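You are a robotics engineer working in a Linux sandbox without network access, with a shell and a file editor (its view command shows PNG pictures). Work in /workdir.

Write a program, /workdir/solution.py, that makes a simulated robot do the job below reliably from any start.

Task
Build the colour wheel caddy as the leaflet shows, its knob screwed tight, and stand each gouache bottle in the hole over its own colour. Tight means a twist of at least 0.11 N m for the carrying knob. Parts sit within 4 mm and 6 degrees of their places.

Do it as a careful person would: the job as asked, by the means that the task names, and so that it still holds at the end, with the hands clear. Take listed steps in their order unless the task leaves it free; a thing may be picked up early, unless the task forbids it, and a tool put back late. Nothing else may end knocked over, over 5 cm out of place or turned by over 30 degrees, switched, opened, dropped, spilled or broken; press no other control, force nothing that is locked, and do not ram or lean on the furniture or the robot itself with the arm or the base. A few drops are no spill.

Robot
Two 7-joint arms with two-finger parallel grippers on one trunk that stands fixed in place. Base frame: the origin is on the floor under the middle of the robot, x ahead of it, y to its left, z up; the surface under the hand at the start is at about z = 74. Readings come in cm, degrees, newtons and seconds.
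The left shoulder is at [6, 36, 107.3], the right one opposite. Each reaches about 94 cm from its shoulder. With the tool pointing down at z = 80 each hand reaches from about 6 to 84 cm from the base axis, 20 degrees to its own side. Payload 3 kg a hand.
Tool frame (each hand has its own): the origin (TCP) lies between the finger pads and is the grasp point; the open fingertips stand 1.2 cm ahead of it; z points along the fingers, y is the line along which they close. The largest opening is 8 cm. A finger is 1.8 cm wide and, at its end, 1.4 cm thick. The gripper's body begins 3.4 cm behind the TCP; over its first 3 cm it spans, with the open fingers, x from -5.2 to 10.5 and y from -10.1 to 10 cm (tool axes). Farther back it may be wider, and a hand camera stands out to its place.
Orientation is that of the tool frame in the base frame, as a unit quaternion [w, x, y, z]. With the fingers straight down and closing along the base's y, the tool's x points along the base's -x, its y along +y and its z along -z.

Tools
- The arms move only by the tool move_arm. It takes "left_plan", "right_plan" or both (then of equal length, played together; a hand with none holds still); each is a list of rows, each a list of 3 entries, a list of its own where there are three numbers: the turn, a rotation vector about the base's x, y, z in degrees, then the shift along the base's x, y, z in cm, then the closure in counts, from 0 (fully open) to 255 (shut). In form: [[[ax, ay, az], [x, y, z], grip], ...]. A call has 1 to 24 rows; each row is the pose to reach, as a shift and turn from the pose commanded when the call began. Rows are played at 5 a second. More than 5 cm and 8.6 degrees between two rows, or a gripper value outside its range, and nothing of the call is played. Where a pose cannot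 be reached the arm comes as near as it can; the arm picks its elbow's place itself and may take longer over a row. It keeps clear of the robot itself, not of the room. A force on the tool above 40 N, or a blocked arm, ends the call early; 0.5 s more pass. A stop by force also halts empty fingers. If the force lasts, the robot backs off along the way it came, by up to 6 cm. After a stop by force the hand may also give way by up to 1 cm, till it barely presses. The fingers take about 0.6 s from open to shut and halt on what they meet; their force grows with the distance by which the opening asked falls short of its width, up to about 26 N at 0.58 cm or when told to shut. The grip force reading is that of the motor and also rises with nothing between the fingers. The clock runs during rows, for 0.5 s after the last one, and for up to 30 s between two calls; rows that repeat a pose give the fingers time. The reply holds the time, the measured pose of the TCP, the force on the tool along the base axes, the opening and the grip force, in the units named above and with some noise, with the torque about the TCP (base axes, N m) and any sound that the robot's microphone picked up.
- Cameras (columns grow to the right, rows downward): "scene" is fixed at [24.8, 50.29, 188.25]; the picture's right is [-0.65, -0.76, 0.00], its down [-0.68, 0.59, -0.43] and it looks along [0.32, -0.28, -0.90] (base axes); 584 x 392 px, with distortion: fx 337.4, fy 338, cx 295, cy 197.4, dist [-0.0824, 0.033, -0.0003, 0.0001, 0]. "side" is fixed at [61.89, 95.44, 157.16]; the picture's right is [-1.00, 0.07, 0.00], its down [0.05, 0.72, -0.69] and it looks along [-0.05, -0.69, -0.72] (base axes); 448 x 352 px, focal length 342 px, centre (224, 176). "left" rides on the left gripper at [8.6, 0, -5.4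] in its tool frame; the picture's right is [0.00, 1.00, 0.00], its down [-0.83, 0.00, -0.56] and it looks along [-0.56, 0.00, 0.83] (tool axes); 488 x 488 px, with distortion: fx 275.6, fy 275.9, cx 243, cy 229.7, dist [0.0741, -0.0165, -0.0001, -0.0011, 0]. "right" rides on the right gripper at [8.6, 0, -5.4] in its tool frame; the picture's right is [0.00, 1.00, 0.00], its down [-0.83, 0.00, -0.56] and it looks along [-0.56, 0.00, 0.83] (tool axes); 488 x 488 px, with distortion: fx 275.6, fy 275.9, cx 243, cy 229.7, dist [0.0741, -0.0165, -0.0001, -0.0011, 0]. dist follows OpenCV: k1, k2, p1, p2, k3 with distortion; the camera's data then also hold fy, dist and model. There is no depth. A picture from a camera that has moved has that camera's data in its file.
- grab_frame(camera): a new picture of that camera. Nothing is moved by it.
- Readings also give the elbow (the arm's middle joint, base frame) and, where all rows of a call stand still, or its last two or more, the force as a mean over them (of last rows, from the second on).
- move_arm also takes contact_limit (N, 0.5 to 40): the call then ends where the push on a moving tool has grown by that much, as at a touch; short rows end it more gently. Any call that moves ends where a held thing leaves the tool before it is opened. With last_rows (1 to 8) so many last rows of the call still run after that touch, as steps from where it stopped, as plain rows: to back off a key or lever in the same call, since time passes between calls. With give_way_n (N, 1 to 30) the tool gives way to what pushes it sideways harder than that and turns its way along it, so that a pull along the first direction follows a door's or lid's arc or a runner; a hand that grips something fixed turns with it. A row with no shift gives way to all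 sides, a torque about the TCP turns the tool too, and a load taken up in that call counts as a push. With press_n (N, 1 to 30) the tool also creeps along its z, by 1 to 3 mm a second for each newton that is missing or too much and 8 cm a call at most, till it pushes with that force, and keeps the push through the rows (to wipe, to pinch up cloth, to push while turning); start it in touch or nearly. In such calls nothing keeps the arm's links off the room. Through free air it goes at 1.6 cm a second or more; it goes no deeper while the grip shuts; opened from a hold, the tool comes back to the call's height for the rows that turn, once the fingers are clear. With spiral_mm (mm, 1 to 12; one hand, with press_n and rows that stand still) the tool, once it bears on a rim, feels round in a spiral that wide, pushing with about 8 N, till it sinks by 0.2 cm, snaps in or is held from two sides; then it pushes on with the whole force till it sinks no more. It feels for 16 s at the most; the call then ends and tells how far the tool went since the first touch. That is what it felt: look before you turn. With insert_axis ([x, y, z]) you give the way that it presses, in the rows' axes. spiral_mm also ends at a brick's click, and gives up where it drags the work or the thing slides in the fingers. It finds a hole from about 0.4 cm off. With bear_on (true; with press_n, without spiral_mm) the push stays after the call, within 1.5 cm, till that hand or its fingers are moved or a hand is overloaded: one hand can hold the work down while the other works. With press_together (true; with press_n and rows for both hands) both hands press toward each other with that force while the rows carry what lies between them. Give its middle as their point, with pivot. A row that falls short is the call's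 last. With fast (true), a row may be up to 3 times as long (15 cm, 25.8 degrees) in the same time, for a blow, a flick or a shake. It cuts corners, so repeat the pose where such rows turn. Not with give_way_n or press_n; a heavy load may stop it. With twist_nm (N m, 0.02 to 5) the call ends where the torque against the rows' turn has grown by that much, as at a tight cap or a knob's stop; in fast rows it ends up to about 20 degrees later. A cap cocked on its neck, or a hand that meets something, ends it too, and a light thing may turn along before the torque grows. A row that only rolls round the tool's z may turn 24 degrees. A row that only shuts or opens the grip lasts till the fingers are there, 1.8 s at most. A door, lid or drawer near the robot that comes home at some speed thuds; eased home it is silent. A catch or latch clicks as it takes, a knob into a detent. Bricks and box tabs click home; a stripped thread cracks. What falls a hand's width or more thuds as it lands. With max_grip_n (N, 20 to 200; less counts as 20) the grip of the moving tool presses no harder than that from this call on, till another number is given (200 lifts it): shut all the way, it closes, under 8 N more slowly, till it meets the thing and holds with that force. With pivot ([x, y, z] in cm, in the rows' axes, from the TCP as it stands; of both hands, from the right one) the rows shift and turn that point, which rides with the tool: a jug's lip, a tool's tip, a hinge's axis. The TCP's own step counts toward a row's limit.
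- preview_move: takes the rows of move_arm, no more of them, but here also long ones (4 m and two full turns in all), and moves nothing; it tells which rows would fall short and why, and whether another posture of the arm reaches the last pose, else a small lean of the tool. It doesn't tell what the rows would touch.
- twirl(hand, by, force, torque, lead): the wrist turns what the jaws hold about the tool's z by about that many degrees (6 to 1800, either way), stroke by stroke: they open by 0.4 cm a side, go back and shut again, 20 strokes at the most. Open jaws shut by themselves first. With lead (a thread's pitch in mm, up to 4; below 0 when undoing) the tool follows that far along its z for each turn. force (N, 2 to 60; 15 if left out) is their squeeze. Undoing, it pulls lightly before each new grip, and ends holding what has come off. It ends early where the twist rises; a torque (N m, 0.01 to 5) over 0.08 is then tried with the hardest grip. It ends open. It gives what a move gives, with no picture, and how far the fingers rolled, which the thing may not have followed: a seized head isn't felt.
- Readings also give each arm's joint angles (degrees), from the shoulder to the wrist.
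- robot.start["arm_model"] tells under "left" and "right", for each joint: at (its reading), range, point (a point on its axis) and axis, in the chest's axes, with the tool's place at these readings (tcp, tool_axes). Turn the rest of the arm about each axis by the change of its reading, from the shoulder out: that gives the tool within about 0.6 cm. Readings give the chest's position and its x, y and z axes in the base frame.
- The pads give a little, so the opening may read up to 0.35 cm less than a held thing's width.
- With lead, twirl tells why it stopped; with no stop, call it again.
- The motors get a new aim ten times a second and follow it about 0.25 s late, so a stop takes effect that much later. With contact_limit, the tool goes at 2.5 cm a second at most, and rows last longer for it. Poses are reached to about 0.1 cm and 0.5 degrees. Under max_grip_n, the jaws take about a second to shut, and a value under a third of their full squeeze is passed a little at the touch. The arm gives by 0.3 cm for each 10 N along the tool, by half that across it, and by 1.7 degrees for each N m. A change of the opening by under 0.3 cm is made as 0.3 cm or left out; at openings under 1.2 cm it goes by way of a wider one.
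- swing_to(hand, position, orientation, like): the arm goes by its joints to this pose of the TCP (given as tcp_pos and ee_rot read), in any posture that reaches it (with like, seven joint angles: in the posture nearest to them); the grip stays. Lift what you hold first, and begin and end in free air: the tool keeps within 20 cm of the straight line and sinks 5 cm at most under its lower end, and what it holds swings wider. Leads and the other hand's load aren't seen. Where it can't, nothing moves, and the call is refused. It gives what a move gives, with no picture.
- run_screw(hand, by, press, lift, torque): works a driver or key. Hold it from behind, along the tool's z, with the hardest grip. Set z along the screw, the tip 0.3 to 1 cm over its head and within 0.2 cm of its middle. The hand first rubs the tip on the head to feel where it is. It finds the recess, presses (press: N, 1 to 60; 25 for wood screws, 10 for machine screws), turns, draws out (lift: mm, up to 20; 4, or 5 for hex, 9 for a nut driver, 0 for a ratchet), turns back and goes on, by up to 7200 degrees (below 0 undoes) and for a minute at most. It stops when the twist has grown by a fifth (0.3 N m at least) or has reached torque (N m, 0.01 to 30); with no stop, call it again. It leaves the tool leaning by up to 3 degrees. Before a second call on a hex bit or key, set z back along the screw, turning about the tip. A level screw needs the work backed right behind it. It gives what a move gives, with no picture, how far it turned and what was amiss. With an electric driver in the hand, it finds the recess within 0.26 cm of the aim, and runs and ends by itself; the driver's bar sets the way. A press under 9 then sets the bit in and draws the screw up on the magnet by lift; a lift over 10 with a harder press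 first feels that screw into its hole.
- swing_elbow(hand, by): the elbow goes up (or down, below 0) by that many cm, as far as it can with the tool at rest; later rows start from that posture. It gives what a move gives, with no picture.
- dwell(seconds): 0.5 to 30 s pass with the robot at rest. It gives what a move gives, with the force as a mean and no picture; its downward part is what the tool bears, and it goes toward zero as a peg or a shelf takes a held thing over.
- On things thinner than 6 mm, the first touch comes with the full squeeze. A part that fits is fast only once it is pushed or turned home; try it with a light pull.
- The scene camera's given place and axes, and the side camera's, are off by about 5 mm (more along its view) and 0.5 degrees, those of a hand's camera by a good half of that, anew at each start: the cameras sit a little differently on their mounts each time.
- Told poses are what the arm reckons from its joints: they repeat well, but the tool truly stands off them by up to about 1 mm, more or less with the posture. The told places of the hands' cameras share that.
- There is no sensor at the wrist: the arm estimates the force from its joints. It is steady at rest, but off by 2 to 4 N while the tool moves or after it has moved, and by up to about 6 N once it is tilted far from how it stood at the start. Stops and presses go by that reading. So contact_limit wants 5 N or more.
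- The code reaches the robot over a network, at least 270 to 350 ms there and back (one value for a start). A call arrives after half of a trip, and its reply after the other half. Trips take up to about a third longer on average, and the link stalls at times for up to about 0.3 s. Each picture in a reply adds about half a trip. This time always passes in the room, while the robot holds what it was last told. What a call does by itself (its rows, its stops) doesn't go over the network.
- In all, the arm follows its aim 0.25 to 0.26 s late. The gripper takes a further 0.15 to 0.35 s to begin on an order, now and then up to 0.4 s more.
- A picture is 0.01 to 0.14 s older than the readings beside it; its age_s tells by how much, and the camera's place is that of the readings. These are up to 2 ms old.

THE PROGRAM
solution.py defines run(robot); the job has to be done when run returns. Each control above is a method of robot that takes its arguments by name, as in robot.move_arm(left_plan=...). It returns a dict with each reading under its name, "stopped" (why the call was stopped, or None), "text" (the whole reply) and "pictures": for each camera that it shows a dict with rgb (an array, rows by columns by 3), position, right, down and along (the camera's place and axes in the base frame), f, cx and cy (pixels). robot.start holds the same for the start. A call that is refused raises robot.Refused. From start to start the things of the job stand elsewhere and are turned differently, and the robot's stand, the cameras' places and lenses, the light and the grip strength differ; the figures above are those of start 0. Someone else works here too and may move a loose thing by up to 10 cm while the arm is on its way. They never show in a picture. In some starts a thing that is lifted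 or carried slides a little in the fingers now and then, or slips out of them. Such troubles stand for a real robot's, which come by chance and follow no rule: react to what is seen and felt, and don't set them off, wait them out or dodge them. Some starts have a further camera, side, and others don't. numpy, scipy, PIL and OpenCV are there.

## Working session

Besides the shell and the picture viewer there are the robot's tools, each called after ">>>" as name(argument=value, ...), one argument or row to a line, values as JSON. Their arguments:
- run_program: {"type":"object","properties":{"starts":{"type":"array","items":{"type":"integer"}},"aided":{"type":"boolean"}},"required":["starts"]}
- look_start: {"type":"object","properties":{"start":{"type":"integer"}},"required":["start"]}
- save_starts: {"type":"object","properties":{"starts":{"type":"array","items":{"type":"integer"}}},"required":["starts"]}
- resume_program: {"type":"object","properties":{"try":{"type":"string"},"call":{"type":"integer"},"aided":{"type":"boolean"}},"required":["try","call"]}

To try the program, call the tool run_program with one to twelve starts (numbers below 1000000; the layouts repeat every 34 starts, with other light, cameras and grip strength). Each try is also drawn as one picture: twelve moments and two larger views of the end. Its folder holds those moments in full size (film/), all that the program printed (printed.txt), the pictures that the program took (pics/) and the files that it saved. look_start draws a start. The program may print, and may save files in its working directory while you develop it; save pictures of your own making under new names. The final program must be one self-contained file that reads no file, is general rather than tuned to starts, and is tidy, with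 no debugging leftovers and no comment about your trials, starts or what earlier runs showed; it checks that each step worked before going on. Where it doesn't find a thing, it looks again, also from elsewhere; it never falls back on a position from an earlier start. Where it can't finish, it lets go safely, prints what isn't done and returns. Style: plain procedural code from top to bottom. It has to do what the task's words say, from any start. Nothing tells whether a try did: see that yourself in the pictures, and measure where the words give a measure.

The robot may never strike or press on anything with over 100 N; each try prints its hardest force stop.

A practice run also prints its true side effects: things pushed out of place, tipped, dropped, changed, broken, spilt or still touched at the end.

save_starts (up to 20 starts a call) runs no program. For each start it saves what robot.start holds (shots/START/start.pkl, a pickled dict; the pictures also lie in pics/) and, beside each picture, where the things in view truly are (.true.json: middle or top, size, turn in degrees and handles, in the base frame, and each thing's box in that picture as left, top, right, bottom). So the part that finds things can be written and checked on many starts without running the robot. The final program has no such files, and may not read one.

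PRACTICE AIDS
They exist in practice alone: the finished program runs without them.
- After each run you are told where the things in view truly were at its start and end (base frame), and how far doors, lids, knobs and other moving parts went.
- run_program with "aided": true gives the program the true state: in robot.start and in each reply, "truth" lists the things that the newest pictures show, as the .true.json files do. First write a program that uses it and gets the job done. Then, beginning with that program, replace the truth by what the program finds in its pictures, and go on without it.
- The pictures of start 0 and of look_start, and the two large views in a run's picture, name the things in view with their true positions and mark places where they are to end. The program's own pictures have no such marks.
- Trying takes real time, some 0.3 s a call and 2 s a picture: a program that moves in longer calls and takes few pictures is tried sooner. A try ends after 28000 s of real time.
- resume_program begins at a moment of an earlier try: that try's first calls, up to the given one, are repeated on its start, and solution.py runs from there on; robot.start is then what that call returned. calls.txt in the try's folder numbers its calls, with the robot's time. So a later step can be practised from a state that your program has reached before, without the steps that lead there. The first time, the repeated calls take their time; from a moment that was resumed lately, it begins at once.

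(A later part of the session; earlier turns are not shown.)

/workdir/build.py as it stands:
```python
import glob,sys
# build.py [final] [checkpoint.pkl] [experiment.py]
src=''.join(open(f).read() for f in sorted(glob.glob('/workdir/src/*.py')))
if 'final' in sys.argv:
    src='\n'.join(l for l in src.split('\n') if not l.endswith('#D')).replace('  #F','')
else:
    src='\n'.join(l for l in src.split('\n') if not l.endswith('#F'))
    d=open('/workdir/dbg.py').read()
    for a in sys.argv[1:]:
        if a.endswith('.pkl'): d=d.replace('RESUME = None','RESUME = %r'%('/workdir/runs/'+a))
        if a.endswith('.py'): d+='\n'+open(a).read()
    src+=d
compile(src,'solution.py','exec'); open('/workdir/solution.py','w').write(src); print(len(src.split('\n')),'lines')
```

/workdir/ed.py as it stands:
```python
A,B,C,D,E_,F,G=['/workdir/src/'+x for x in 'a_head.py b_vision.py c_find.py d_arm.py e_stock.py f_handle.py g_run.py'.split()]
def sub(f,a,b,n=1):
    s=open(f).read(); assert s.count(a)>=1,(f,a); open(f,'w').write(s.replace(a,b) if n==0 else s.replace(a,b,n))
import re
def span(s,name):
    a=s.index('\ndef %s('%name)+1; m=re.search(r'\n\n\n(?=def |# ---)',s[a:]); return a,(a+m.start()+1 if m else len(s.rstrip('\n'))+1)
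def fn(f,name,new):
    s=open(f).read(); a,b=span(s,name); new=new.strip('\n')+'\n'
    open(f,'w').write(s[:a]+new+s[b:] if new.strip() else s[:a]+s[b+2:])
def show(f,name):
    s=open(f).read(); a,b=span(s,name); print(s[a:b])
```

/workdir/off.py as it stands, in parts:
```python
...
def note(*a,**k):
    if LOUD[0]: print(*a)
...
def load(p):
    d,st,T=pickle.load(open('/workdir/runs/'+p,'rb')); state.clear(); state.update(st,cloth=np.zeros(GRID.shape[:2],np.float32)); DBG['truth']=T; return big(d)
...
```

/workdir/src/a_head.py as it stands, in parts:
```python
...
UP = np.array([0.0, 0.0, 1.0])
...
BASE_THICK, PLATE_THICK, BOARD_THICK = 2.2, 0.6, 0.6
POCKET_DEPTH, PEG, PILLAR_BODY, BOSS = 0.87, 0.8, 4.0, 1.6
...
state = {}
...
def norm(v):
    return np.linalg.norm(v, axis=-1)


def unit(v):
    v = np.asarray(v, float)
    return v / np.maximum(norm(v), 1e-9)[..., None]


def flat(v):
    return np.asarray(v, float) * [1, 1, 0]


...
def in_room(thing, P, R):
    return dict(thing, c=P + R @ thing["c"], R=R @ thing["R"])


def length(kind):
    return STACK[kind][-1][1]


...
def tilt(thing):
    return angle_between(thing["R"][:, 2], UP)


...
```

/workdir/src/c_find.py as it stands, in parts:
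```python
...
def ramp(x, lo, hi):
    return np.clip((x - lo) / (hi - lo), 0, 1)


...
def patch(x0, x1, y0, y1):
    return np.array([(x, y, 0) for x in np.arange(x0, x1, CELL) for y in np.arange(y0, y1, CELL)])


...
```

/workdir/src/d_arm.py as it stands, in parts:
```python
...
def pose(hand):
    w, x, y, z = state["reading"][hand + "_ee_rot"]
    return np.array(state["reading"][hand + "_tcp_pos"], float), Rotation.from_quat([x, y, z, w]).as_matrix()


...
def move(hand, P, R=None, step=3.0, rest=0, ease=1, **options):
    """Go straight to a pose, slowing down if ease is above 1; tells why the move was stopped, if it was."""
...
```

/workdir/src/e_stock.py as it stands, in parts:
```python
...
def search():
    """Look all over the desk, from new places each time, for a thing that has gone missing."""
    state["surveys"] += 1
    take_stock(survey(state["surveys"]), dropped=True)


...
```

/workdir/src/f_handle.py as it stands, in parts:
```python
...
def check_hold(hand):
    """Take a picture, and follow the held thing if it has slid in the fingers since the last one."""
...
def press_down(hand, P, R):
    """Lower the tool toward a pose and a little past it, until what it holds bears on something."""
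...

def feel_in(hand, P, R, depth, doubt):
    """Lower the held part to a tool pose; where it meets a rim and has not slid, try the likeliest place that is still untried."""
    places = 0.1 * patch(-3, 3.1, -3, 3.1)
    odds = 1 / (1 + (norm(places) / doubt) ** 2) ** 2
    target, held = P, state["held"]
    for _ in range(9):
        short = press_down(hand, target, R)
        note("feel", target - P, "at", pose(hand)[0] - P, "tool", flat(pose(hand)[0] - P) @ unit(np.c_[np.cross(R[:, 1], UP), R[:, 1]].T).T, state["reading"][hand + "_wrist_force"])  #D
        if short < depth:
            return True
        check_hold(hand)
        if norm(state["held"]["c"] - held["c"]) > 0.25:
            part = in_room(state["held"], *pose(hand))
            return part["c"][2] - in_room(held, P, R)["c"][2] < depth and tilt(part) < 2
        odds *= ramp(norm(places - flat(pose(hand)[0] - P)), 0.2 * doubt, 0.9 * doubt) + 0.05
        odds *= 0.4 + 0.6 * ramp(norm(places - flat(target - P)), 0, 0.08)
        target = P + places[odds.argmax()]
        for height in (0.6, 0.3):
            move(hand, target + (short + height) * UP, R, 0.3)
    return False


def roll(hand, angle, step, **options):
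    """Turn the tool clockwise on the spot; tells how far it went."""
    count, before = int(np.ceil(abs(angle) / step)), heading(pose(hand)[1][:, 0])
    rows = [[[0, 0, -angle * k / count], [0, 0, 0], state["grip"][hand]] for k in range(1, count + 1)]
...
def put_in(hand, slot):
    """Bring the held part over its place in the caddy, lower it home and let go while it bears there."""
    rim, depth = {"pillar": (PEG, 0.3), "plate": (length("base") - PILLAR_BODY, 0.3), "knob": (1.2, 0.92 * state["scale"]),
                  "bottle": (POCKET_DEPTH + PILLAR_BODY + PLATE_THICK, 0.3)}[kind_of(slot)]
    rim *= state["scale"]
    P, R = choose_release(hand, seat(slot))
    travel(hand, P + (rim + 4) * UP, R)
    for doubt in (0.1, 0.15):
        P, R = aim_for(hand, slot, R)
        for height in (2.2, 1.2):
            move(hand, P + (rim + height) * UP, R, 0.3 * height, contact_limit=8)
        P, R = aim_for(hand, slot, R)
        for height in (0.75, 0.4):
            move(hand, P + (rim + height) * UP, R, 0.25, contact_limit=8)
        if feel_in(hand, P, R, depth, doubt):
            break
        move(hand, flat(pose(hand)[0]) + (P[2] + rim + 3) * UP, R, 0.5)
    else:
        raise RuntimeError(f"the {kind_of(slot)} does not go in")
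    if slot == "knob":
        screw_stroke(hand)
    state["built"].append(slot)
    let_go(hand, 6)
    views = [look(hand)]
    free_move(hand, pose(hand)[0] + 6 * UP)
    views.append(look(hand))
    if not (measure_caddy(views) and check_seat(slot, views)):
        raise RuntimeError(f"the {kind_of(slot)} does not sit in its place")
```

```bash
cd /workdir && cat > t77.py <<'E'
import glob,re,pickle,numpy as np
rows=[]
for r in sorted(glob.glob('runs/0[345]*_start*')):
    try: L=open(r+'/log.txt').read().split('\n')
    except Exception: continue
    sc=None; on=False; fe=[]; be=ke=None; hand=''; strokes=[]
    for l in L:
        m=re.search(r'calibrated .*\] ([0-9.]+) TRUE',l) or re.search(r'calibrated .*\] ([0-9.]+) *$',l)
        if m: sc=float(m[1])
        if ' PLAN ' in l: on=bool(re.search(r'PLAN knob.* knob \[',l)); hand=('left' if ' left ' in l else 'right') if on else hand
        m=re.search(r' stroke ([0-9.]+) ([-0-9.]+)',l)
        if m: strokes.append(float(m[2]))
        if not on: continue
        m=re.search(r' feel .* at \[([^]]*)\]',l)
        if m: fe.append(float(m[1].split()[2]))
        m=re.search(r'TRUE\[(colour|carrying) e\[([^]]*)\]',l)
        if m and not fe:
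            if m[1]=='colour': be=float(m[2].split()[2])
            else: ke=float(m[2].split()[2])
    if not fe or not sc: continue
    size={}
    for d in sorted(glob.glob(r+'/d_*.pkl'))[:3]:
        try:
            for t in pickle.load(open(d,'rb'))[2]: size[t['name'].split()[0]]=t['size']
        except Exception: pass
    rows.append((sc,r[5:],hand,fe[:7],be,ke,size.get('colour'),size.get('carrying'),round(sum(strokes))))
for x in sorted(rows): print('%.3f'%x[0],*x[1:])
E
python3 t77.py
```

```text
0.929 033_start36 right [0.55] -0.06 -0.18 None None 2486
0.931 036_start138 right [0.52] -0.01 -0.16 [19.5, 19.5, 8.9] [3.3, 3.3, 6.0] 2482
0.931 053_start240 right [0.55] -0.01 -0.07 [19.5, 19.5, 8.9] [3.3, 3.3, 6.0] 2461
0.932 032_start54 left [0.47] 0.05 -0.07 [19.5, 19.5, 8.9] [3.3, 3.3, 6.0] 1968
0.933 050_start224 left [0.05] 0.14 -0.34 [19.5, 19.5, 8.9] [3.3, 3.3, 6.0] 1948
0.933 041_start224 left [0.24] 0.12 -0.1 [19.5, 19.5, 8.9] [3.3, 3.3, 6.0] 1951
0.934 041_start220 left [1.11, 0.66] 0.01 0.06 [19.6, 19.6, 9.0] [3.4, 3.4, 6.1] 2035
0.935 038_start206 right [0.95, 0.94, 0.59] None None None None 2484
0.935 032_start50 left [0.54] 0.02 -0.04 [19.6, 19.6, 9.0] [3.4, 3.4, 6.1] 2029
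0.935 055_start254 left [0.54] 0.02 -0.01 [19.6, 19.6, 9.0] [3.4, 3.4, 6.1] 2027
0.936 032_start33 left [0.42] 0.02 -0.06 None None 1803
0.938 053_start237 left [0.49] -0.0 0.02 [19.6, 19.6, 9.0] [3.4, 3.4, 6.1] 1803
0.939 041_start227 right [0.85] -0.06 -0.22 [19.7, 19.7, 9.0] [3.4, 3.4, 6.1] 2276
0.939 038_start208 right [0.44] None None None None 1959
0.941 053_start242 right [0.43] 0.08 -0.02 [19.7, 19.7, 9.0] [3.4, 3.4, 6.1] 1993
0.942 032_start38 right [0.46] 0.01 -0.06 None None 1964
0.942 033_start72 right [1.27, 0.76] 0.01 0.2 None None 1990
0.946 055_start256 left [0.54] 0.17 0.06 [19.9, 19.9, 9.1] [3.4, 3.4, 6.1] 2203
0.946 053_start230 left [0.48] 0.02 -0.03 [19.8, 19.8, 9.0] [3.4, 3.4, 6.1] 2206
0.946 053_start231 left [0.4] 0.05 -0.03 [19.8, 19.8, 9.0] [3.4, 3.4, 6.1] 1849
0.947 055_start250 left [0.63] 0.04 -0.12 [19.9, 19.9, 9.1] [3.4, 3.4, 6.1] 2704
0.948 050_start222 left [1.03, 0.67] -0.01 0.08 [19.9, 19.9, 9.1] [3.4, 3.4, 6.1] 2200
0.949 041_start216 left [0.62] 0.1 -0.01 [19.9, 19.9, 9.1] [3.4, 3.4, 6.1] 2679
0.949 036_start154 left [0.65] 0.04 0.02 [19.9, 19.9, 9.1] [3.4, 3.4, 6.1] 2204
0.949 055_start246 left [0.55] -0.03 -0.14 [19.9, 19.9, 9.1] [3.4, 3.4, 6.1] 2101
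0.949 032_start46 left [0.86, 0.85] 0.01 -0.02 None None 2642
0.950 033_start76 right [0.38] -0.07 -0.2 None None 2073
0.950 038_start212 left [0.5] None None None None 2095
0.950 033_start80 left [0.75] -0.06 -0.14 None None 2677
0.956 038_start214 left [0.47] None None None None 1817
0.961 055_start248 left [0.4] 0.1 -0.02 [20.0, 20.0, 9.2] [3.4, 3.4, 6.2] 1830
0.961 055_start252 right [0.63] 0.04 -0.06 [20.2, 20.2, 9.2] [3.4, 3.4, 6.2] 2634
0.961 041_start218 right [0.63] 0.02 -0.09 [20.2, 20.2, 9.2] [3.4, 3.4, 6.2] 2612
0.963 036_start150 right [0.68] 0.1 0.1 None None 2614
0.964 050_start247 left [0.7] 0.04 -0.01 [20.2, 20.2, 9.2] [3.5, 3.5, 6.2] 2608
0.964 038_start213 left [0.74] None None None None 2592
0.964 033_start49 right [0.65] -0.1 -0.04 [20.2, 20.2, 9.2] [3.5, 3.5, 6.2] 2373
0.964 050_start253 right [0.65] -0.01 -0.04 [20.2, 20.2, 9.2] [3.5, 3.5, 6.2] 2365
0.964 041_start219 right [0.63] 0.0 -0.02 [20.2, 20.2, 9.2] [3.5, 3.5, 6.2] 2327
0.965 035_start145 left [0.76] -0.08 -0.05 [20.2, 20.2, 9.2] [3.5, 3.5, 6.2] 2617
0.965 032_start43 left [0.7] 0.03 -0.03 [20.2, 20.2, 9.2] [3.5, 3.5, 6.2] 2600
0.967 055_start255 left [0.61] -0.13 -0.03 [20.3, 20.3, 9.3] [3.5, 3.5, 6.3] 2030
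0.968 053_start229 left [0.65] -0.03 -0.17 [20.3, 20.3, 9.3] [3.5, 3.5, 6.3] 2547
0.969 041_start221 right [0.48] 0.1 0.07 [20.3, 20.3, 9.3] [3.5, 3.5, 6.3] 2056
0.970 036_start153 left [0.53] -0.08 -0.1 [20.3, 20.3, 9.3] [3.5, 3.5, 6.3] 2076
0.973 055_start251 right [0.57] 0.04 0.02 [20.4, 20.4, 9.3] [3.5, 3.5, 6.3] 2093
0.976 041_start226 right [0.52] -0.01 -0.03 [20.5, 20.5, 9.4] [3.5, 3.5, 6.3] 1969
0.977 035_start158 left [0.47] 0.0 0.01 None None 1956
0.978 032_start65 right [0.39] -0.07 -0.08 [20.5, 20.5, 9.4] [3.5, 3.5, 6.3] 1786
0.978 050_start217 right [0.49] 0.04 -0.05 [20.4, 20.4, 9.3] [3.5, 3.5, 6.3] 2093
0.980 050_start235 right [0.37] -0.05 -0.04 [20.5, 20.5, 9.4] [3.5, 3.5, 6.3] 1823
0.980 041_start217 right [0.43] 0.06 -0.08 [20.4, 20.4, 9.3] [3.5, 3.5, 6.3] 2087
0.983 055_start245 left [0.41] 0.06 -0.1 [20.6, 20.6, 9.4] [3.5, 3.5, 6.4] 1959
0.984 053_start232 left [1.09, 0.59] -0.01 0.01 [20.7, 20.7, 9.4] [3.5, 3.5, 6.4] 1812
0.984 038_start211 left [0.49] None None None None 1888
0.985 032_start96 left [0.51] 0.07 0.08 [20.7, 20.7, 9.4] [3.5, 3.5, 6.4] 1796
0.986 033_start130 left [0.57] 0.06 0.0 None None 1824
0.987 041_start225 right [0.49] -0.03 -0.06 [20.7, 20.7, 9.4] [3.5, 3.5, 6.4] 1858
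0.993 034_start142 left [0.58] 0.09 -0.09 None None 2349
0.994 055_start244 left [1.39, 1.38, 0.95, 0.97, 0.96, 1.4, 1.39] 0.02 -0.02 [20.9, 20.9, 9.5] [3.6, 3.6, 6.4] 0
0.994 032_start29 right [0.53] 0.01 -0.04 None None 2072
0.995 038_start209 right [1.03, 1.04, 1.06, 1.05, 1.13, 1.46, 1.14] None None None None 2595
0.995 038_start210 left [1.2, 1.2, 1.2, 1.19, 1.16, 0.85, 0.86] None None None None 2307
0.995 053_start233 right [0.58] -0.05 -0.01 [20.9, 20.9, 9.5] [3.6, 3.6, 6.4] 2062
0.996 032_start53 left [0.7] -0.07 -0.1 None None 2480
0.996 055_start243 left [0.74] 0.02 -0.04 [20.9, 20.9, 9.5] [3.6, 3.6, 6.4] 2594
0.997 053_start234 left [1.17, 0.8] -0.01 0.03 [20.9, 20.9, 9.6] [3.6, 3.6, 6.5] 2422
0.997 041_start223 left [0.71] 0.03 0.02 [20.9, 20.9, 9.6] [3.6, 3.6, 6.5] 2478
0.998 033_start35 right [0.74] 0.01 0.19 None None 2011
0.998 038_start205 right [0.77] None None None None 2040
0.999 050_start238 left [0.62] 0.0 -0.02 [21.0, 21.0, 9.6] [3.6, 3.6, 6.5] 2089
0.999 033_start68 left [0.75] -0.04 0.1 [21.0, 21.0, 9.6] [3.6, 3.6, 6.5] 2108
0.999 053_start239 right [0.62] 0.07 0.12 [21.0, 21.0, 9.6] [3.6, 3.6, 6.5] 2020
0.999 038_start204 left [0.57] None None None None 2108
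1.000 032_start34 left [1.24, 0.73] 0.02 0.11 [21.0, 21.0, 9.6] [3.6, 3.6, 6.5] 2112
1.001 036_start137 right [0.55] -0.07 -0.07 [21.0, 21.0, 9.6] [3.6, 3.6, 6.5] 2028
1.001 038_start207 left [0.66] None None None None 2354
1.002 033_start37 left [0.71] -0.09 -0.04 None None 2351
1.002 033_start79 right [0.79] 0.04 -0.02 [21.1, 21.1, 9.6] [3.6, 3.6, 6.5] 2645
1.002 038_start215 right [0.69] None None None None 2628
1.002 053_start228 right [0.67] 0.01 0.05 [21.0, 21.0, 9.6] [3.6, 3.6, 6.5] 2301
1.003 036_start139 right [0.83] -0.06 0.16 None None 2293
1.004 050_start249 right [0.79] -0.02 -0.07 [21.1, 21.1, 9.6] [3.6, 3.6, 6.5] 2629
1.004 032_start113 right [0.77] 0.08 0.05 [21.1, 21.1, 9.6] [3.6, 3.6, 6.5] 2592
1.005 055_start241 right [0.56] -0.02 -0.03 [21.0, 21.0, 9.6] [3.6, 3.6, 6.5] 2337
```

```bash
cd /workdir && cat > e3.py <<'E'
from ed import *
fn(F,'feel_in','''
def feel_in(hand, P, R, depth, doubt):
    """Lower the held part to a tool pose; where it meets a rim and has not slid, try the likeliest place that is still untried.

    It is in if it stops less than depth short, or a little more while it stands clearly higher at another place.
    """
    places = 0.1 * patch(-3, 3.1, -3, 3.1)
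    odds = 1 / (1 + (norm(places) / doubt) ** 2) ** 2
    targets, shorts, held = [P], [], state["held"]
    while True:
        shorts.append(press_down(hand, targets[-1], R))
        note("feel", targets[-1] - P, "at", pose(hand)[0] - P, "tool", flat(pose(hand)[0] - P) @ unit(np.c_[np.cross(R[:, 1], UP), R[:, 1]].T).T, state["reading"][hand + "_wrist_force"])  #D
        home = np.clip(max(shorts) - 0.22, depth, 1.22 * depth)
        if shorts[-1] < home or len(shorts) == 9:
            return shorts[-1] < home or max(shorts) < 1.22 * depth
        check_hold(hand)
        if norm(state["held"]["c"] - held["c"]) > 0.25:
            part = in_room(state["held"], *pose(hand))
            return part["c"][2] - in_room(held, P, R)["c"][2] < depth and tilt(part) < 2
        odds *= ramp(norm(places - flat(pose(hand)[0] - P)), 0.2 * doubt, 0.9 * doubt) + 0.05
        odds *= 0.4 + 0.6 * ramp(norm(places - flat(targets[-1] - P)), 0, 0.08)
        targets.append(targets[np.argmin(shorts)] if min(shorts) < home else P + places[odds.argmax()])
        for height in (0.6, 0.3):
            move(hand, targets[-1] + (shorts[-1] + height) * UP, R, 0.3)
''')
sub(F,'''{"pillar": (PEG, 0.3), "plate": (length("base") - PILLAR_BODY, 0.3), "knob": (1.2, 0.92 * state["scale"]),
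                  "bottle": (POCKET_DEPTH + PILLAR_BODY + PLATE_THICK, 0.3)}''','''{"pillar": (PEG, 0.35), "plate": (length("base") - PILLAR_BODY, 0.35), "knob": (1.2, 0.93 * state["scale"]),
                  "bottle": (POCKET_DEPTH + PILLAR_BODY + PLATE_THICK, 0.35)}''')
E
python3 e3.py; python3 build.py
```

```text
2324 lines
```

>>> run_program(
  starts=[244,209,252,227,257,258,259,260,261,262,263,264],
  aided=true,
)

```text
start 244: the program ran to its end; ended at 1554 s after 787 calls; force stops 0; side effects: none; picture: runs/058_start244/film.png
truly, at the start (base frame, cm): colour wheel base middle [64.6, -1.7, 79.8], turned -87.0 degrees; spacer pillar middle [33.0, 36.7, 77.2], turned 19.0 degrees; spacer pillar middle [43.0, 21.5, 77.2], turned -143.0 degrees; spacer pillar middle [46.9, 24.0, 77.2], turned 30.0 degrees; spacer pillar middle [48.3, 3.5, 77.2], turned 82.0 degrees; guide plate middle [65.3, 27.9, 76.1], turned -177.0 degrees; red gouache bottle middle [91.5, -36.1, 76.0], turned -85.0 degrees; orange gouache bottle middle [79.4, -16.9, 80.0], turned -42.0 degrees; yellow gouache bottle middle [62.4, -19.4, 80.0], turned 173.0 degrees; green gouache bottle middle [72.1, -31.2, 80.0], turned 104.0 degrees; teal gouache bottle middle [73.0, -25.6, 80.0], turned 62.0 degrees; blue gouache bottle middle [81.3, -1.5, 80.0], turned -158.0 degrees; purple gouache bottle middle [66.3, -26.1, 80.0], turned 86.0 degrees; pink gouache bottle middle [65.8, -31.3, 80.0], turned 60.0 degrees; carrying knob middle [59.3, -26.4, 76.7], turned 50.0 degrees; caddy project board middle [66.1, 1.5, 75.4], turned -87.0 degrees
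truly, at the end (base frame, cm): colour wheel base middle [64.8, -1.7, 79.8], turned -87.0 degrees; spacer pillar middle [62.3, 0.5, 79.2], turned 168.0 degrees; spacer pillar middle [62.5, -4.2, 79.2], turned -180.0 degrees; spacer pillar middle [67.0, 0.8, 79.2], turned 73.0 degrees; spacer pillar middle [67.3, -4.0, 79.2], turned 15.0 degrees; guide plate middle [64.8, -1.8, 82.3], turned -177.0 degrees; red gouache bottle middle [71.5, -1.4, 81.3], turned 149.0 degrees; orange gouache bottle middle [69.3, 3.2, 81.3], turned -114.0 degrees; yellow gouache bottle middle [64.4, 5.0, 81.3], turned 176.0 degrees; green gouache bottle middle [59.7, 2.7, 81.3], turned -102.0 degrees; teal gouache bottle middle [58.1, -2.1, 81.3], turned 111.0 degrees; blue gouache bottle middle [60.2, -6.8, 81.3], turned -179.0 degrees; purple gouache bottle middle [65.1, -8.5, 81.3], turned 26.0 degrees; pink gouache bottle middle [69.8, -6.2, 81.3], turned -156.0 degrees; carrying knob middle [64.8, -1.7, 86.6], turned 99.0 degrees
The caddy is built and filled.
built 14 calls 787 real 2072

start 209: the program ran to its end; ended at 1730 s after 876 calls; force stops 0; side effects: none; picture: runs/058_start209/film.png
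truly, at the start (base frame, cm): colour wheel base middle [66.8, 13.9, 80.0], turned -87.0 degrees; spacer pillar middle [53.0, 54.3, 77.4], turned 47.0 degrees; spacer pillar middle [57.9, 49.5, 78.0], turned -154.0 degrees; spacer pillar middle [51.7, 41.6, 78.0], turned 50.0 degrees; spacer pillar middle [39.8, 21.1, 77.4], turned -44.0 degrees; guide plate middle [73.1, 45.1, 76.3], turned -151.0 degrees; red gouache bottle middle [85.9, -15.8, 80.2], turned 128.0 degrees; orange gouache bottle middle [77.0, -5.9, 80.2], turned -171.0 degrees; yellow gouache bottle middle [79.8, -22.1, 80.2], turned -140.0 degrees; green gouache bottle middle [67.3, -23.9, 80.2], turned -101.0 degrees; teal gouache bottle middle [70.8, -8.8, 80.2], turned -157.0 degrees; blue gouache bottle middle [85.1, 8.7, 80.2], turned -88.0 degrees; purple gouache bottle middle [78.3, -14.2, 80.2], turned -120.0 degrees; pink gouache bottle middle [93.1, -31.5, 76.2], turned -174.0 degrees; carrying knob middle [65.4, -18.5, 76.8], turned -37.0 degrees; caddy project board middle [68.8, 14.0, 75.5], turned -87.0 degrees
truly, at the end (base frame, cm): colour wheel base middle [66.9, 13.8, 80.0], turned -87.0 degrees; spacer pillar middle [64.4, 16.0, 79.4], turned 26.0 degrees; spacer pillar middle [69.2, 16.3, 79.4], turned -162.0 degrees; spacer pillar middle [69.4, 11.6, 79.4], turned -12.0 degrees; spacer pillar middle [64.7, 11.3, 79.4], turned -76.0 degrees; guide plate middle [66.9, 13.8, 82.5], turned -177.0 degrees; red gouache bottle middle [73.6, 14.2, 81.5], turned 137.0 degrees; orange gouache bottle middle [71.4, 18.8, 81.5], turned 87.0 degrees; yellow gouache bottle middle [66.6, 20.6, 81.5], turned -162.0 degrees; green gouache bottle middle [61.9, 18.3, 81.5], turned -63.0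 degrees; teal gouache bottle middle [60.2, 13.4, 81.5], turned -140.0 degrees; blue gouache bottle middle [62.5, 8.8, 81.5], turned -5.0 degrees; purple gouache bottle middle [67.3, 7.0, 81.5], turned -87.0 degrees; pink gouache bottle middle [71.9, 9.3, 81.5], turned 57.0 degrees; carrying knob middle [66.9, 13.8, 86.8], turned 20.0 degrees
The caddy is built and filled.
built 14 calls 876 real 2417

start 252: the program ran to its end; ended at 1223 s after 651 calls; force stops 0; side effects: none; picture: runs/058_start252/film.png
truly, at the start (base frame, cm): colour wheel base middle [71.2, -6.8, 78.3], turned -91.0 degrees; spacer pillar middle [49.1, 25.9, 75.8], turned 148.0 degrees; spacer pillar middle [55.8, 18.6, 75.8], turned 27.0 degrees; spacer pillar middle [65.2, 29.4, 76.4], turned -114.0 degrees; spacer pillar middle [49.4, 0.4, 75.8], turned 101.0 degrees; guide plate middle [79.8, 21.9, 74.8], turned 0.0 degrees; red gouache bottle middle [67.6, -37.2, 78.5], turned -15.0 degrees; orange gouache bottle middle [85.4, -28.3, 78.5], turned -72.0 degrees; yellow gouache bottle middle [72.9, -37.7, 78.5], turned 8.0 degrees; green gouache bottle middle [72.4, -43.8, 78.5], turned 76.0 degrees; teal gouache bottle middle [67.9, -24.9, 78.5], turned -91.0 degrees; blue gouache bottle middle [88.7, -22.7, 78.5], turned -136.0 degrees; purple gouache bottle middle [69.2, -30.8, 78.5], turned 165.0 degrees; pink gouache bottle middle [88.1, -39.5, 78.5], turned -77.0 degrees; carrying knob middle [52.6, -24.1, 74.7], turned 76.0 degrees; caddy project board middle [73.1, -6.9, 74.0], turned -91.0 degrees
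truly, at the end (base frame, cm): colour wheel base middle [71.3, -6.8, 78.3], turned -87.0 degrees; spacer pillar middle [68.9, -4.7, 77.7], turned -44.0 degrees; spacer pillar middle [73.7, -9.0, 77.7], turned 100.0 degrees; spacer pillar middle [73.5, -4.4, 77.7], turned 179.0 degrees; spacer pillar middle [69.1, -9.2, 77.7], turned 54.0 degrees; guide plate middle [71.4, -6.8, 80.7], turned 3.0 degrees; red gouache bottle middle [77.8, -6.4, 79.7], turned -13.0 degrees; orange gouache bottle middle [75.7, -2.0, 79.7], turned -144.0 degrees; yellow gouache bottle middle [71.0, -0.3, 79.7], turned 143.0 degrees; green gouache bottle middle [66.4, -2.5, 79.7], turned -100.0 degrees; teal gouache bottle middle [64.8, -7.2, 79.7], turned -64.0 degrees; blue gouache bottle middle [66.9, -11.7, 79.7], turned -119.0 degrees; purple gouache bottle middle [71.7, -13.3, 79.7], turned -161.0 degrees; pink gouache bottle middle [76.2, -11.2, 79.7], turned 41.0 degrees; carrying knob middle [71.3, -6.8, 84.8], turned -9.0 degrees
The caddy is built and filled.
built 14 calls 651 real 1679

start 227: the program ran to its end; ended at 1537 s after 792 calls; force stops 0; side effects: none; picture: runs/058_start227/film.png
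truly, at the start (base frame, cm): colour wheel base middle [63.9, -2.3, 79.7], turned -5.0 degrees; spacer pillar middle [53.3, 43.3, 77.3], turned -116.0 degrees; spacer pillar middle [56.4, 27.7, 77.8], turned 175.0 degrees; spacer pillar middle [44.1, 23.3, 77.3], turned -121.0 degrees; spacer pillar middle [48.0, -1.7, 77.3], turned 80.0 degrees; guide plate middle [69.0, 33.1, 76.3], turned 1.0 degrees; red gouache bottle middle [66.5, -22.7, 79.9], turned 19.0 degrees; orange gouache bottle middle [80.4, -1.9, 79.9], turned 176.0 degrees; yellow gouache bottle middle [60.9, -32.2, 79.9], turned -65.0 degrees; green gouache bottle middle [87.0, -24.7, 76.2], turned -93.0 degrees; teal gouache bottle middle [70.2, -38.5, 79.3], turned 28.0 degrees; blue gouache bottle middle [63.9, 13.1, 79.9], turned 122.0 degrees; purple gouache bottle middle [80.0, -34.1, 79.9], turned 149.0 degrees; pink gouache bottle middle [74.7, -21.4, 79.9], turned 137.0 degrees; carrying knob middle [46.8, -21.5, 76.2], turned 171.0 degrees; painted t-shirt middle [70.9, -51.8, 77.9], its own corners (two of the hem, then the upper outer ends) [[70.5, -43.9, 74.8], [71.3, -51.1, 74.8], [61.1, -56.7, 74.8], [78.6, -46.3, 74.8]], the middle of its top edge [68.6, -60.1, 75.2], 20% lying open
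truly, at the end (base frame, cm): colour wheel base middle [63.9, -2.3, 79.7], turned -1.0 degrees; spacer pillar middle [61.7, -0.1, 79.1], turned -148.0 degrees; spacer pillar middle [66.1, -4.6, 79.1], turned 113.0 degrees; spacer pillar middle [61.6, -4.5, 79.1], turned -142.0 degrees; spacer pillar middle [66.2, -0.2, 79.1], turned -11.0 degrees; guide plate middle [63.9, -2.3, 82.0], turned -92.0 degrees; red gouache bottle middle [64.1, 4.1, 81.1], turned -1.0 degrees; orange gouache bottle middle [59.6, 2.3, 81.1], turned 144.0 degrees; yellow gouache bottle middle [57.6, -2.1, 81.1], turned -21.0 degrees; green gouache bottle middle [59.3, -6.7, 81.1], turned -14.0 degrees; teal gouache bottle middle [63.7, -8.6, 81.1], turned 71.0 degrees; blue gouache bottle middle [68.3, -6.9, 81.1], turned -105.0 degrees; purple gouache bottle middle [70.3, -2.4, 81.1], turned -178.0 degrees; pink gouache bottle middle [68.6, 2.1, 81.1], turned 165.0 degrees; carrying knob middle [64.0, -2.4, 86.1], turned -45.0 degrees
The caddy is built and filled.
built 14 calls 792 real 2016

start 257: the program ran to its end; ended at 1906 s after 824 calls; force stops 0; side effects: none; picture: runs/058_start257/film.png
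truly, at the start (base frame, cm): colour wheel base middle [65.8, 22.5, 78.6], turned 92.0 degrees; spacer pillar middle [44.4, 45.1, 76.0], turned 55.0 degrees; spacer pillar middle [51.4, 33.8, 76.6], turned -26.0 degrees; spacer pillar middle [49.5, 42.6, 76.6], turned 119.0 degrees; spacer pillar middle [60.9, 1.0, 76.6], turned -24.0 degrees; guide plate middle [68.2, 51.6, 74.9], turned 20.0 degrees; red gouache bottle middle [92.5, -19.6, 74.8], turned 93.0 degrees; orange gouache bottle middle [80.8, 15.2, 78.8], turned -42.0 degrees; yellow gouache bottle middle [91.7, -10.9, 74.8], turned 92.0 degrees; green gouache bottle middle [79.8, -31.8, 75.3], turned -85.0 degrees; teal gouache bottle middle [69.0, -7.4, 78.8], turned 113.0 degrees; blue gouache bottle middle [79.5, 2.7, 78.8], turned 5.0 degrees; purple gouache bottle middle [78.6, -6.9, 78.8], turned -89.0 degrees; pink gouache bottle middle [65.3, -20.5, 78.8], turned -23.0 degrees; carrying knob middle [44.0, -7.5, 74.8], turned -16.0 degrees; caddy project board middle [67.5, 14.9, 74.1], turned -87.0 degrees
truly, at the end (base frame, cm): colour wheel base middle [66.1, 22.6, 78.6], turned 97.0 degrees; spacer pillar middle [68.8, 20.5, 78.0], turned -38.0 degrees; spacer pillar middle [68.2, 25.3, 78.0], turned 5.0 degrees; spacer pillar middle [64.0, 20.0, 78.0], turned 26.0 degrees; spacer pillar middle [63.5, 24.7, 78.0], turned -11.0 degrees; guide plate middle [66.2, 22.6, 81.0], turned 7.0 degrees; red gouache bottle middle [59.4, 21.8, 80.1], turned 31.0 degrees; orange gouache bottle middle [62.0, 17.2, 80.1], turned 66.0 degrees; yellow gouache bottle middle [91.3, -7.8, 74.8], turned -87.0 degrees; green gouache bottle middle [71.5, 18.4, 80.1], turned 47.0 degrees; teal gouache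 bottle middle [44.0, 0.0, 78.2], turned 99.0 degrees; blue gouache bottle middle [79.6, 2.7, 78.8], turned 5.0 degrees; purple gouache bottle middle [42.0, -14.0, 78.2], turned -74.0 degrees; pink gouache bottle middle [65.3, -20.6, 78.8], turned -23.0 degrees; carrying knob middle [66.1, 22.6, 85.4], turned -85.0 degrees
Not done: yellow, pink, purple, blue, teal
built 9 calls 824 real 2399

start 258: the program ran to its end; ended at 1388 s after 726 calls; force stops 0; side effects: none; picture: runs/058_start258/film.png
truly, at the start (base frame, cm): colour wheel base middle [70.3, 18.3, 78.8], turned -84.0 degrees; spacer pillar middle [55.2, 55.5, 76.4], turned -106.0 degrees; spacer pillar middle [51.4, 45.6, 76.4], turned 69.0 degrees; spacer pillar middle [56.1, 37.4, 77.0], turned 96.0 degrees; spacer pillar middle [55.1, 5.0, 74.5], turned -79.0 degrees; guide plate middle [74.6, 54.6, 75.4], turned 42.0 degrees; red gouache bottle middle [79.3, -5.2, 79.0], turned -27.0 degrees; orange gouache bottle middle [84.9, 24.3, 79.0], turned 18.0 degrees; yellow gouache bottle middle [71.3, -13.5, 79.0], turned -111.0 degrees; green gouache bottle middle [89.8, -18.7, 78.5], turned -43.0 degrees; teal gouache bottle middle [69.5, 0.5, 79.0], turned -84.0 degrees; blue gouache bottle middle [81.0, 0.9, 79.0], turned -153.0 degrees; purple gouache bottle middle [80.4, -20.1, 78.5], turned -50.0 degrees; pink gouache bottle middle [88.7, -5.5, 79.0], turned -150.0 degrees; carrying knob middle [68.3, -6.0, 75.9], turned 164.0 degrees; caddy project board middle [72.2, 18.5, 74.7], turned -84.0 degrees
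truly, at the end (base frame, cm): colour wheel base middle [70.4, 18.3, 78.8], turned -79.0 degrees; spacer pillar middle [73.0, 16.5, 78.3], turned -155.0 degrees; spacer pillar middle [68.6, 15.7, 78.3], turned -11.0 degrees; spacer pillar middle [67.8, 20.0, 78.3], turned -106.0 degrees; spacer pillar middle [72.1, 20.9, 78.3], turned -160.0 degrees; guide plate middle [70.3, 18.4, 81.1], turned 11.0 degrees; red gouache bottle middle [76.5, 19.5, 80.2], turned -136.0 degrees; orange gouache bottle middle [73.8, 23.5, 80.2], turned -106.0 degrees; yellow gouache bottle middle [69.2, 24.5, 80.2], turned -104.0 degrees; green gouache bottle middle [65.1, 21.8, 80.2], turned -42.0 degrees; teal gouache bottle middle [64.1, 17.1, 80.2], turned -58.0 degrees; blue gouache bottle middle [66.8, 13.1, 80.2], turned -82.0 degrees; purple gouache bottle middle [71.5, 12.1, 80.2], turned 21.0 degrees; pink gouache bottle middle [75.5, 14.8, 80.2], turned 25.0 degrees; carrying knob middle [70.4, 18.3, 85.2], turned -159.0 degrees
The caddy is built and filled.
built 14 calls 726 real 1871

start 259: the program ran to its end; ended at 1770 s after 919 calls; force stops 0; side effects: none; picture: runs/058_start259/film.png
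truly, at the start (base frame, cm): colour wheel base middle [64.9, 12.6, 79.2], turned -90.0 degrees; spacer pillar middle [46.1, 51.5, 76.7], turned -54.0 degrees; spacer pillar middle [57.7, 29.1, 77.3], turned 149.0 degrees; spacer pillar middle [48.4, 31.5, 76.7], turned -38.0 degrees; spacer pillar middle [48.7, 8.5, 76.7], turned -91.0 degrees; guide plate middle [69.1, 36.4, 75.6], turned -89.0 degrees; red gouache bottle middle [83.0, -12.5, 79.4], turned -169.0 degrees; orange gouache bottle middle [82.3, -1.6, 79.4], turned -81.0 degrees; yellow gouache bottle middle [74.9, -30.7, 78.8], turned 50.0 degrees; green gouache bottle middle [83.0, -33.8, 75.5], turned -177.0 degrees; teal gouache bottle middle [70.4, -13.6, 79.4], turned 176.0 degrees; blue gouache bottle middle [79.2, 11.4, 79.4], turned 38.0 degrees; purple gouache bottle middle [90.9, -26.0, 75.5], turned -91.0 degrees; pink gouache bottle middle [65.1, -21.7, 79.4], turned 172.0 degrees; carrying knob middle [56.3, -12.0, 76.1], turned 14.0 degrees; painted t-shirt middle [72.9, -43.4, 77.1], its own corners (two of the hem, then the upper outer ends) [[72.3, -35.5, 74.1], [73.3, -42.6, 74.1], [63.1, -48.4, 74.0], [80.5, -37.7, 74.0]], the middle of its top edge [70.8, -51.8, 74.4], 20% lying open
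truly, at the end (base frame, cm): colour wheel base middle [64.9, 12.8, 79.2], turned -91.0 degrees; spacer pillar middle [62.6, 15.2, 78.6], turned 52.0 degrees; spacer pillar middle [62.6, 10.5, 78.6], turned 49.0 degrees; spacer pillar middle [67.3, 10.4, 78.6], turned -54.0 degrees; spacer pillar middle [67.4, 15.1, 78.6], turned -41.0 degrees; guide plate middle [65.0, 12.8, 81.7], turned 179.0 degrees; red gouache bottle middle [71.7, 12.7, 80.7], turned -89.0 degrees; orange gouache bottle middle [69.7, 17.4, 80.7], turned -141.0 degrees; yellow gouache bottle middle [65.1, 19.6, 80.7], turned -90.0 degrees; green gouache bottle middle [60.3, 17.6, 80.7], turned -114.0 degrees; teal gouache bottle middle [58.3, 12.9, 80.7], turned -170.0 degrees; blue gouache bottle middle [60.2, 8.2, 80.7], turned 99.0 degrees; purple gouache bottle middle [64.9, 6.2, 80.7], turned 11.0 degrees; pink gouache bottle middle [69.7, 8.0, 80.7], turned -69.0 degrees; carrying knob middle [64.9, 12.8, 85.9], turned -14.0 degrees
The caddy is built and filled.
built 14 calls 919 real 2169

start 260: the program ran to its end; ended at 1611 s after 844 calls; force stops 0; side effects: none; picture: runs/058_start260/film.png
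truly, at the start (base frame, cm): colour wheel base middle [67.2, 7.8, 78.8], turned -91.0 degrees; spacer pillar middle [58.5, 44.2, 76.8], turned 5.0 degrees; spacer pillar middle [60.5, 37.8, 76.8], turned -152.0 degrees; spacer pillar middle [53.4, 32.1, 76.8], turned -105.0 degrees; spacer pillar middle [47.4, 8.9, 76.3], turned 124.0 degrees; guide plate middle [76.7, 34.7, 75.2], turned -169.0 degrees; red gouache bottle middle [73.9, -21.5, 79.0], turned -32.0 degrees; orange gouache bottle middle [83.1, -8.7, 79.0], turned 146.0 degrees; yellow gouache bottle middle [63.8, -12.2, 79.0], turned 101.0 degrees; green gouache bottle middle [82.0, -31.1, 79.0], turned 60.0 degrees; teal gouache bottle middle [64.6, -24.4, 79.0], turned 24.0 degrees; blue gouache bottle middle [81.7, 9.5, 79.0], turned 76.0 degrees; purple gouache bottle middle [92.2, -22.1, 75.1], turned 88.0 degrees; pink gouache bottle middle [67.8, -38.1, 75.1], turned -4.0 degrees; carrying knob middle [54.1, -19.2, 75.7], turned 121.0 degrees; caddy project board middle [69.1, 7.7, 74.4], turned -91.0 degrees
truly, at the end (base frame, cm): colour wheel base middle [67.4, 7.8, 78.8], turned -87.0 degrees; spacer pillar middle [64.9, 10.0, 78.2], turned 138.0 degrees; spacer pillar middle [69.6, 10.3, 78.2], turned -124.0 degrees; spacer pillar middle [65.2, 5.3, 78.2], turned 148.0 degrees; spacer pillar middle [69.8, 5.6, 78.2], turned 132.0 degrees; guide plate middle [67.4, 7.8, 81.2], turned -177.0 degrees; red gouache bottle middle [74.0, 8.1, 80.2], turned 166.0 degrees; orange gouache bottle middle [71.8, 12.7, 80.2], turned 79.0 degrees; yellow gouache bottle middle [67.0, 14.4, 80.2], turned 99.0 degrees; green gouache bottle middle [62.4, 12.2, 80.2], turned 48.0 degrees; teal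 gouache bottle middle [60.7, 7.5, 80.2], turned 58.0 degrees; blue gouache bottle middle [63.0, 2.8, 80.2], turned -161.0 degrees; purple gouache bottle middle [67.7, 1.2, 80.2], turned -47.0 degrees; pink gouache bottle middle [72.3, 3.4, 80.2], turned -179.0 degrees; carrying knob middle [67.4, 7.8, 85.4], turned -108.0 degrees
The caddy is built and filled.
built 14 calls 844 real 2096

start 261: the program ran to its end; ended at 1691 s after 849 calls; force stops 0; side effects: none; picture: runs/058_start261/film.png
truly, at the start (base frame, cm): colour wheel base middle [63.9, -2.3, 79.7], turned -5.0 degrees; spacer pillar middle [53.3, 43.3, 77.3], turned -116.0 degrees; spacer pillar middle [56.4, 27.7, 77.8], turned 175.0 degrees; spacer pillar middle [44.1, 23.3, 77.3], turned -121.0 degrees; spacer pillar middle [48.0, -1.7, 77.3], turned 80.0 degrees; guide plate middle [69.0, 33.2, 76.3], turned 1.0 degrees; red gouache bottle middle [66.5, -22.7, 79.9], turned 19.0 degrees; orange gouache bottle middle [80.4, -1.9, 79.9], turned 176.0 degrees; yellow gouache bottle middle [60.9, -32.2, 79.9], turned -65.0 degrees; green gouache bottle middle [87.0, -24.7, 76.2], turned -93.0 degrees; teal gouache bottle middle [70.2, -38.5, 79.3], turned 28.0 degrees; blue gouache bottle middle [63.9, 13.1, 79.9], turned 122.0 degrees; purple gouache bottle middle [80.0, -34.1, 79.9], turned 149.0 degrees; pink gouache bottle middle [74.7, -21.4, 79.9], turned 137.0 degrees; carrying knob middle [46.8, -21.5, 76.2], turned 171.0 degrees; caddy project board middle [65.7, 2.1, 75.5], turned -90.0 degrees
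truly, at the end (base frame, cm): colour wheel base middle [64.0, -2.2, 79.7], turned -2.0 degrees; spacer pillar middle [61.8, 0.1, 79.1], turned -138.0 degrees; spacer pillar middle [66.3, 0.0, 79.1], turned 69.0 degrees; spacer pillar middle [61.6, -4.4, 79.1], turned -148.0 degrees; spacer pillar middle [66.1, -4.5, 79.1], turned 48.0 degrees; guide plate middle [63.9, -2.2, 82.0], turned -2.0 degrees; red gouache bottle middle [64.1, 4.1, 81.1], turned -1.0 degrees; orange gouache bottle middle [59.6, 2.5, 81.1], turned 144.0 degrees; yellow gouache bottle middle [57.7, -2.0, 81.1], turned -20.0 degrees; green gouache bottle middle [59.3, -6.6, 81.1], turned -59.0 degrees; teal gouache bottle middle [63.7, -8.6, 81.1], turned 72.0 degrees; blue gouache bottle middle [68.3, -6.8, 81.1], turned -105.0 degrees; purple gouache bottle middle [70.3, -2.3, 81.1], turned -158.0 degrees; pink gouache bottle middle [68.5, 2.2, 81.1], turned 165.0 degrees; carrying knob middle [64.0, -2.2, 86.1], turned -34.0 degrees
The caddy is built and filled.
built 14 calls 849 real 2104

start 262: the program ran to its end; ended at 1507 s after 754 calls; force stops 0; side effects: none; picture: runs/058_start262/film.png
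truly, at the start (base frame, cm): colour wheel base middle [68.6, 8.9, 80.1], turned -95.0 degrees; spacer pillar middle [52.9, 49.1, 77.4], turned 123.0 degrees; spacer pillar middle [63.3, 37.2, 78.0], turned -163.0 degrees; spacer pillar middle [64.4, 41.6, 78.0], turned -150.0 degrees; spacer pillar middle [48.9, 15.9, 77.4], turned -12.0 degrees; guide plate middle [81.4, 37.0, 76.3], turned -91.0 degrees; red gouache bottle middle [80.6, -15.9, 80.2], turned -4.0 degrees; orange gouache bottle middle [81.9, 2.1, 80.2], turned 51.0 degrees; yellow gouache bottle middle [91.2, -29.2, 76.3], turned -96.0 degrees; green gouache bottle middle [77.8, -29.8, 80.2], turned -11.0 degrees; teal gouache bottle middle [77.8, -23.5, 80.2], turned -154.0 degrees; blue gouache bottle middle [69.0, -9.4, 80.2], turned 6.0 degrees; purple gouache bottle middle [85.1, -18.3, 80.2], turned -85.0 degrees; pink gouache bottle middle [64.1, -22.8, 80.2], turned -94.0 degrees; carrying knob middle [61.8, -16.1, 76.9], turned -58.0 degrees; caddy project board middle [70.5, 8.7, 75.5], turned -95.0 degrees
truly, at the end (base frame, cm): colour wheel base middle [68.5, 9.1, 80.1], turned -96.0 degrees; spacer pillar middle [71.2, 11.2, 79.4], turned 147.0 degrees; spacer pillar middle [66.4, 11.7, 79.4], turned 136.0 degrees; spacer pillar middle [65.9, 6.9, 79.4], turned 89.0 degrees; spacer pillar middle [70.7, 6.4, 79.4], turned -53.0 degrees; guide plate middle [68.6, 9.0, 82.5], turned 174.0 degrees; red gouache bottle middle [75.3, 8.3, 81.5], turned 156.0 degrees; orange gouache bottle middle [73.8, 13.4, 81.5], turned -45.0 degrees; yellow gouache bottle middle [69.3, 15.8, 81.5], turned -161.0 degrees; green gouache bottle middle [64.2, 14.3, 81.5], turned 117.0 degrees;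 teal gouache bottle middle [61.7, 9.7, 81.5], turned -171.0 degrees; blue gouache bottle middle [63.2, 4.7, 81.5], turned 134.0 degrees; purple gouache bottle middle [67.8, 2.3, 81.5], turned -44.0 degrees; pink gouache bottle middle [72.9, 3.7, 81.5], turned -119.0 degrees; carrying knob middle [68.5, 9.0, 86.9], turned 136.0 degrees
The caddy is built and filled.
built 14 calls 754 real 2022

start 263: the program ran to its end; ended at 1268 s after 657 calls; force stops 0; side effects: none; picture: runs/058_start263/film.png
truly, at the start (base frame, cm): colour wheel base middle [65.2, -0.4, 78.6], turned -96.0 degrees; spacer pillar middle [47.4, 43.0, 76.1], turned 39.0 degrees; spacer pillar middle [52.1, 19.9, 76.1], turned -111.0 degrees; spacer pillar middle [46.9, 28.0, 76.1], turned 125.0 degrees; spacer pillar middle [50.4, 2.0, 76.1], turned -154.0 degrees; guide plate middle [74.0, 33.6, 75.0], turned 130.0 degrees; red gouache bottle middle [63.8, -23.9, 78.8], turned -81.0 degrees; orange gouache bottle middle [78.4, -11.5, 78.8], turned 173.0 degrees; yellow gouache bottle middle [61.1, -35.0, 78.8], turned 43.0 degrees; green gouache bottle middle [76.3, -27.1, 78.8], turned 141.0 degrees; teal gouache bottle middle [60.4, -18.4, 78.8], turned -96.0 degrees; blue gouache bottle middle [81.1, -1.0, 78.8], turned 85.0 degrees; purple gouache bottle middle [67.1, -31.7, 78.8], turned 102.0 degrees; pink gouache bottle middle [76.6, -42.5, 78.2], turned -149.0 degrees; carrying knob middle [43.9, -20.6, 74.9], turned -144.0 degrees; caddy project board middle [67.1, -0.7, 74.2], turned -96.0 degrees
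truly, at the end (base frame, cm): colour wheel base middle [65.4, -0.6, 78.6], turned -93.0 degrees; spacer pillar middle [62.9, -2.8, 78.0], turned -88.0 degrees; spacer pillar middle [67.5, -3.0, 78.0], turned -173.0 degrees; spacer pillar middle [63.2, 1.8, 78.0], turned -68.0 degrees; spacer pillar middle [67.8, 1.7, 78.0], turned 113.0 degrees; guide plate middle [65.4, -0.5, 81.0], turned 88.0 degrees; red gouache bottle middle [71.9, -0.8, 80.0], turned -163.0 degrees; orange gouache bottle middle [70.3, 3.9, 80.0], turned 155.0 degrees; yellow gouache bottle middle [65.8, 6.0, 80.0], turned 100.0 degrees; green gouache bottle middle [60.9, 4.3, 80.0], turned -86.0 degrees; teal gouache bottle middle [58.8, -0.2, 80.0], turned -70.0 degrees; blue gouache bottle middle [60.5, -5.0, 80.0], turned 97.0 degrees; purple gouache bottle middle [65.0, -7.1, 80.0], turned 144.0 degrees; pink gouache bottle middle [69.7, -5.4, 80.0], turned 2.0 degrees; carrying knob middle [65.4, -0.6, 85.2], turned 7.0 degrees
The caddy is built and filled.
built 14 calls 657 real 1686

start 264: the program ran to its end; ended at 1740 s after 859 calls; force stops 0; side effects: none; picture: runs/058_start264/film.png
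truly, at the start (base frame, cm): colour wheel base middle [65.1, 16.3, 79.7], turned 90.0 degrees; spacer pillar middle [53.3, 45.2, 77.8], turned 85.0 degrees; spacer pillar middle [56.6, 40.9, 77.8], turned -89.0 degrees; spacer pillar middle [48.8, 38.1, 77.3], turned 92.0 degrees; spacer pillar middle [42.1, 12.1, 77.3], turned 14.0 degrees; guide plate middle [73.4, 43.3, 76.2], turned -141.0 degrees; red gouache bottle middle [92.3, -22.6, 76.1], turned 91.0 degrees; orange gouache bottle middle [79.7, 27.3, 79.9], turned 177.0 degrees; yellow gouache bottle middle [65.6, -22.0, 79.9], turned 26.0 degrees; green gouache bottle middle [90.4, -8.4, 76.1], turned -89.0 degrees; teal gouache bottle middle [68.5, -9.7, 79.9], turned -160.0 degrees; blue gouache bottle middle [80.6, 9.5, 79.9], turned 62.0 degrees; purple gouache bottle middle [73.7, -9.2, 79.9], turned 65.0 degrees; pink gouache bottle middle [75.6, -22.8, 79.9], turned 33.0 degrees; carrying knob middle [53.0, -11.0, 76.5], turned -121.0 degrees; caddy project board middle [69.0, 14.0, 75.5], turned -89.0 degrees
truly, at the end (base frame, cm): colour wheel base middle [65.2, 16.2, 79.7], turned 90.0 degrees; spacer pillar middle [67.5, 14.0, 79.1], turned 35.0 degrees; spacer pillar middle [63.0, 18.5, 79.1], turned -99.0 degrees; spacer pillar middle [67.5, 18.5, 79.1], turned 122.0 degrees; spacer pillar middle [63.0, 14.0, 79.1], turned -56.0 degrees; guide plate middle [65.3, 16.2, 82.0], turned -180.0 degrees; red gouache bottle middle [58.9, 16.3, 81.1], turned -111.0 degrees; orange gouache bottle middle [60.7, 11.7, 81.1], turned -137.0 degrees; yellow gouache bottle middle [65.3, 9.8, 81.1], turned -155.0 degrees; green gouache bottle middle [69.8, 11.7, 81.1], turned -27.0 degrees;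 teal gouache bottle middle [71.6, 16.3, 81.1], turned -113.0 degrees; blue gouache bottle middle [69.8, 20.7, 81.1], turned -72.0 degrees; purple gouache bottle middle [65.3, 22.7, 81.1], turned 9.0 degrees; pink gouache bottle middle [60.7, 20.7, 81.1], turned 153.0 degrees; carrying knob middle [65.2, 16.2, 86.1], turned -47.0 degrees
The caddy is built and filled.
built 14 calls 859 real 2350
```

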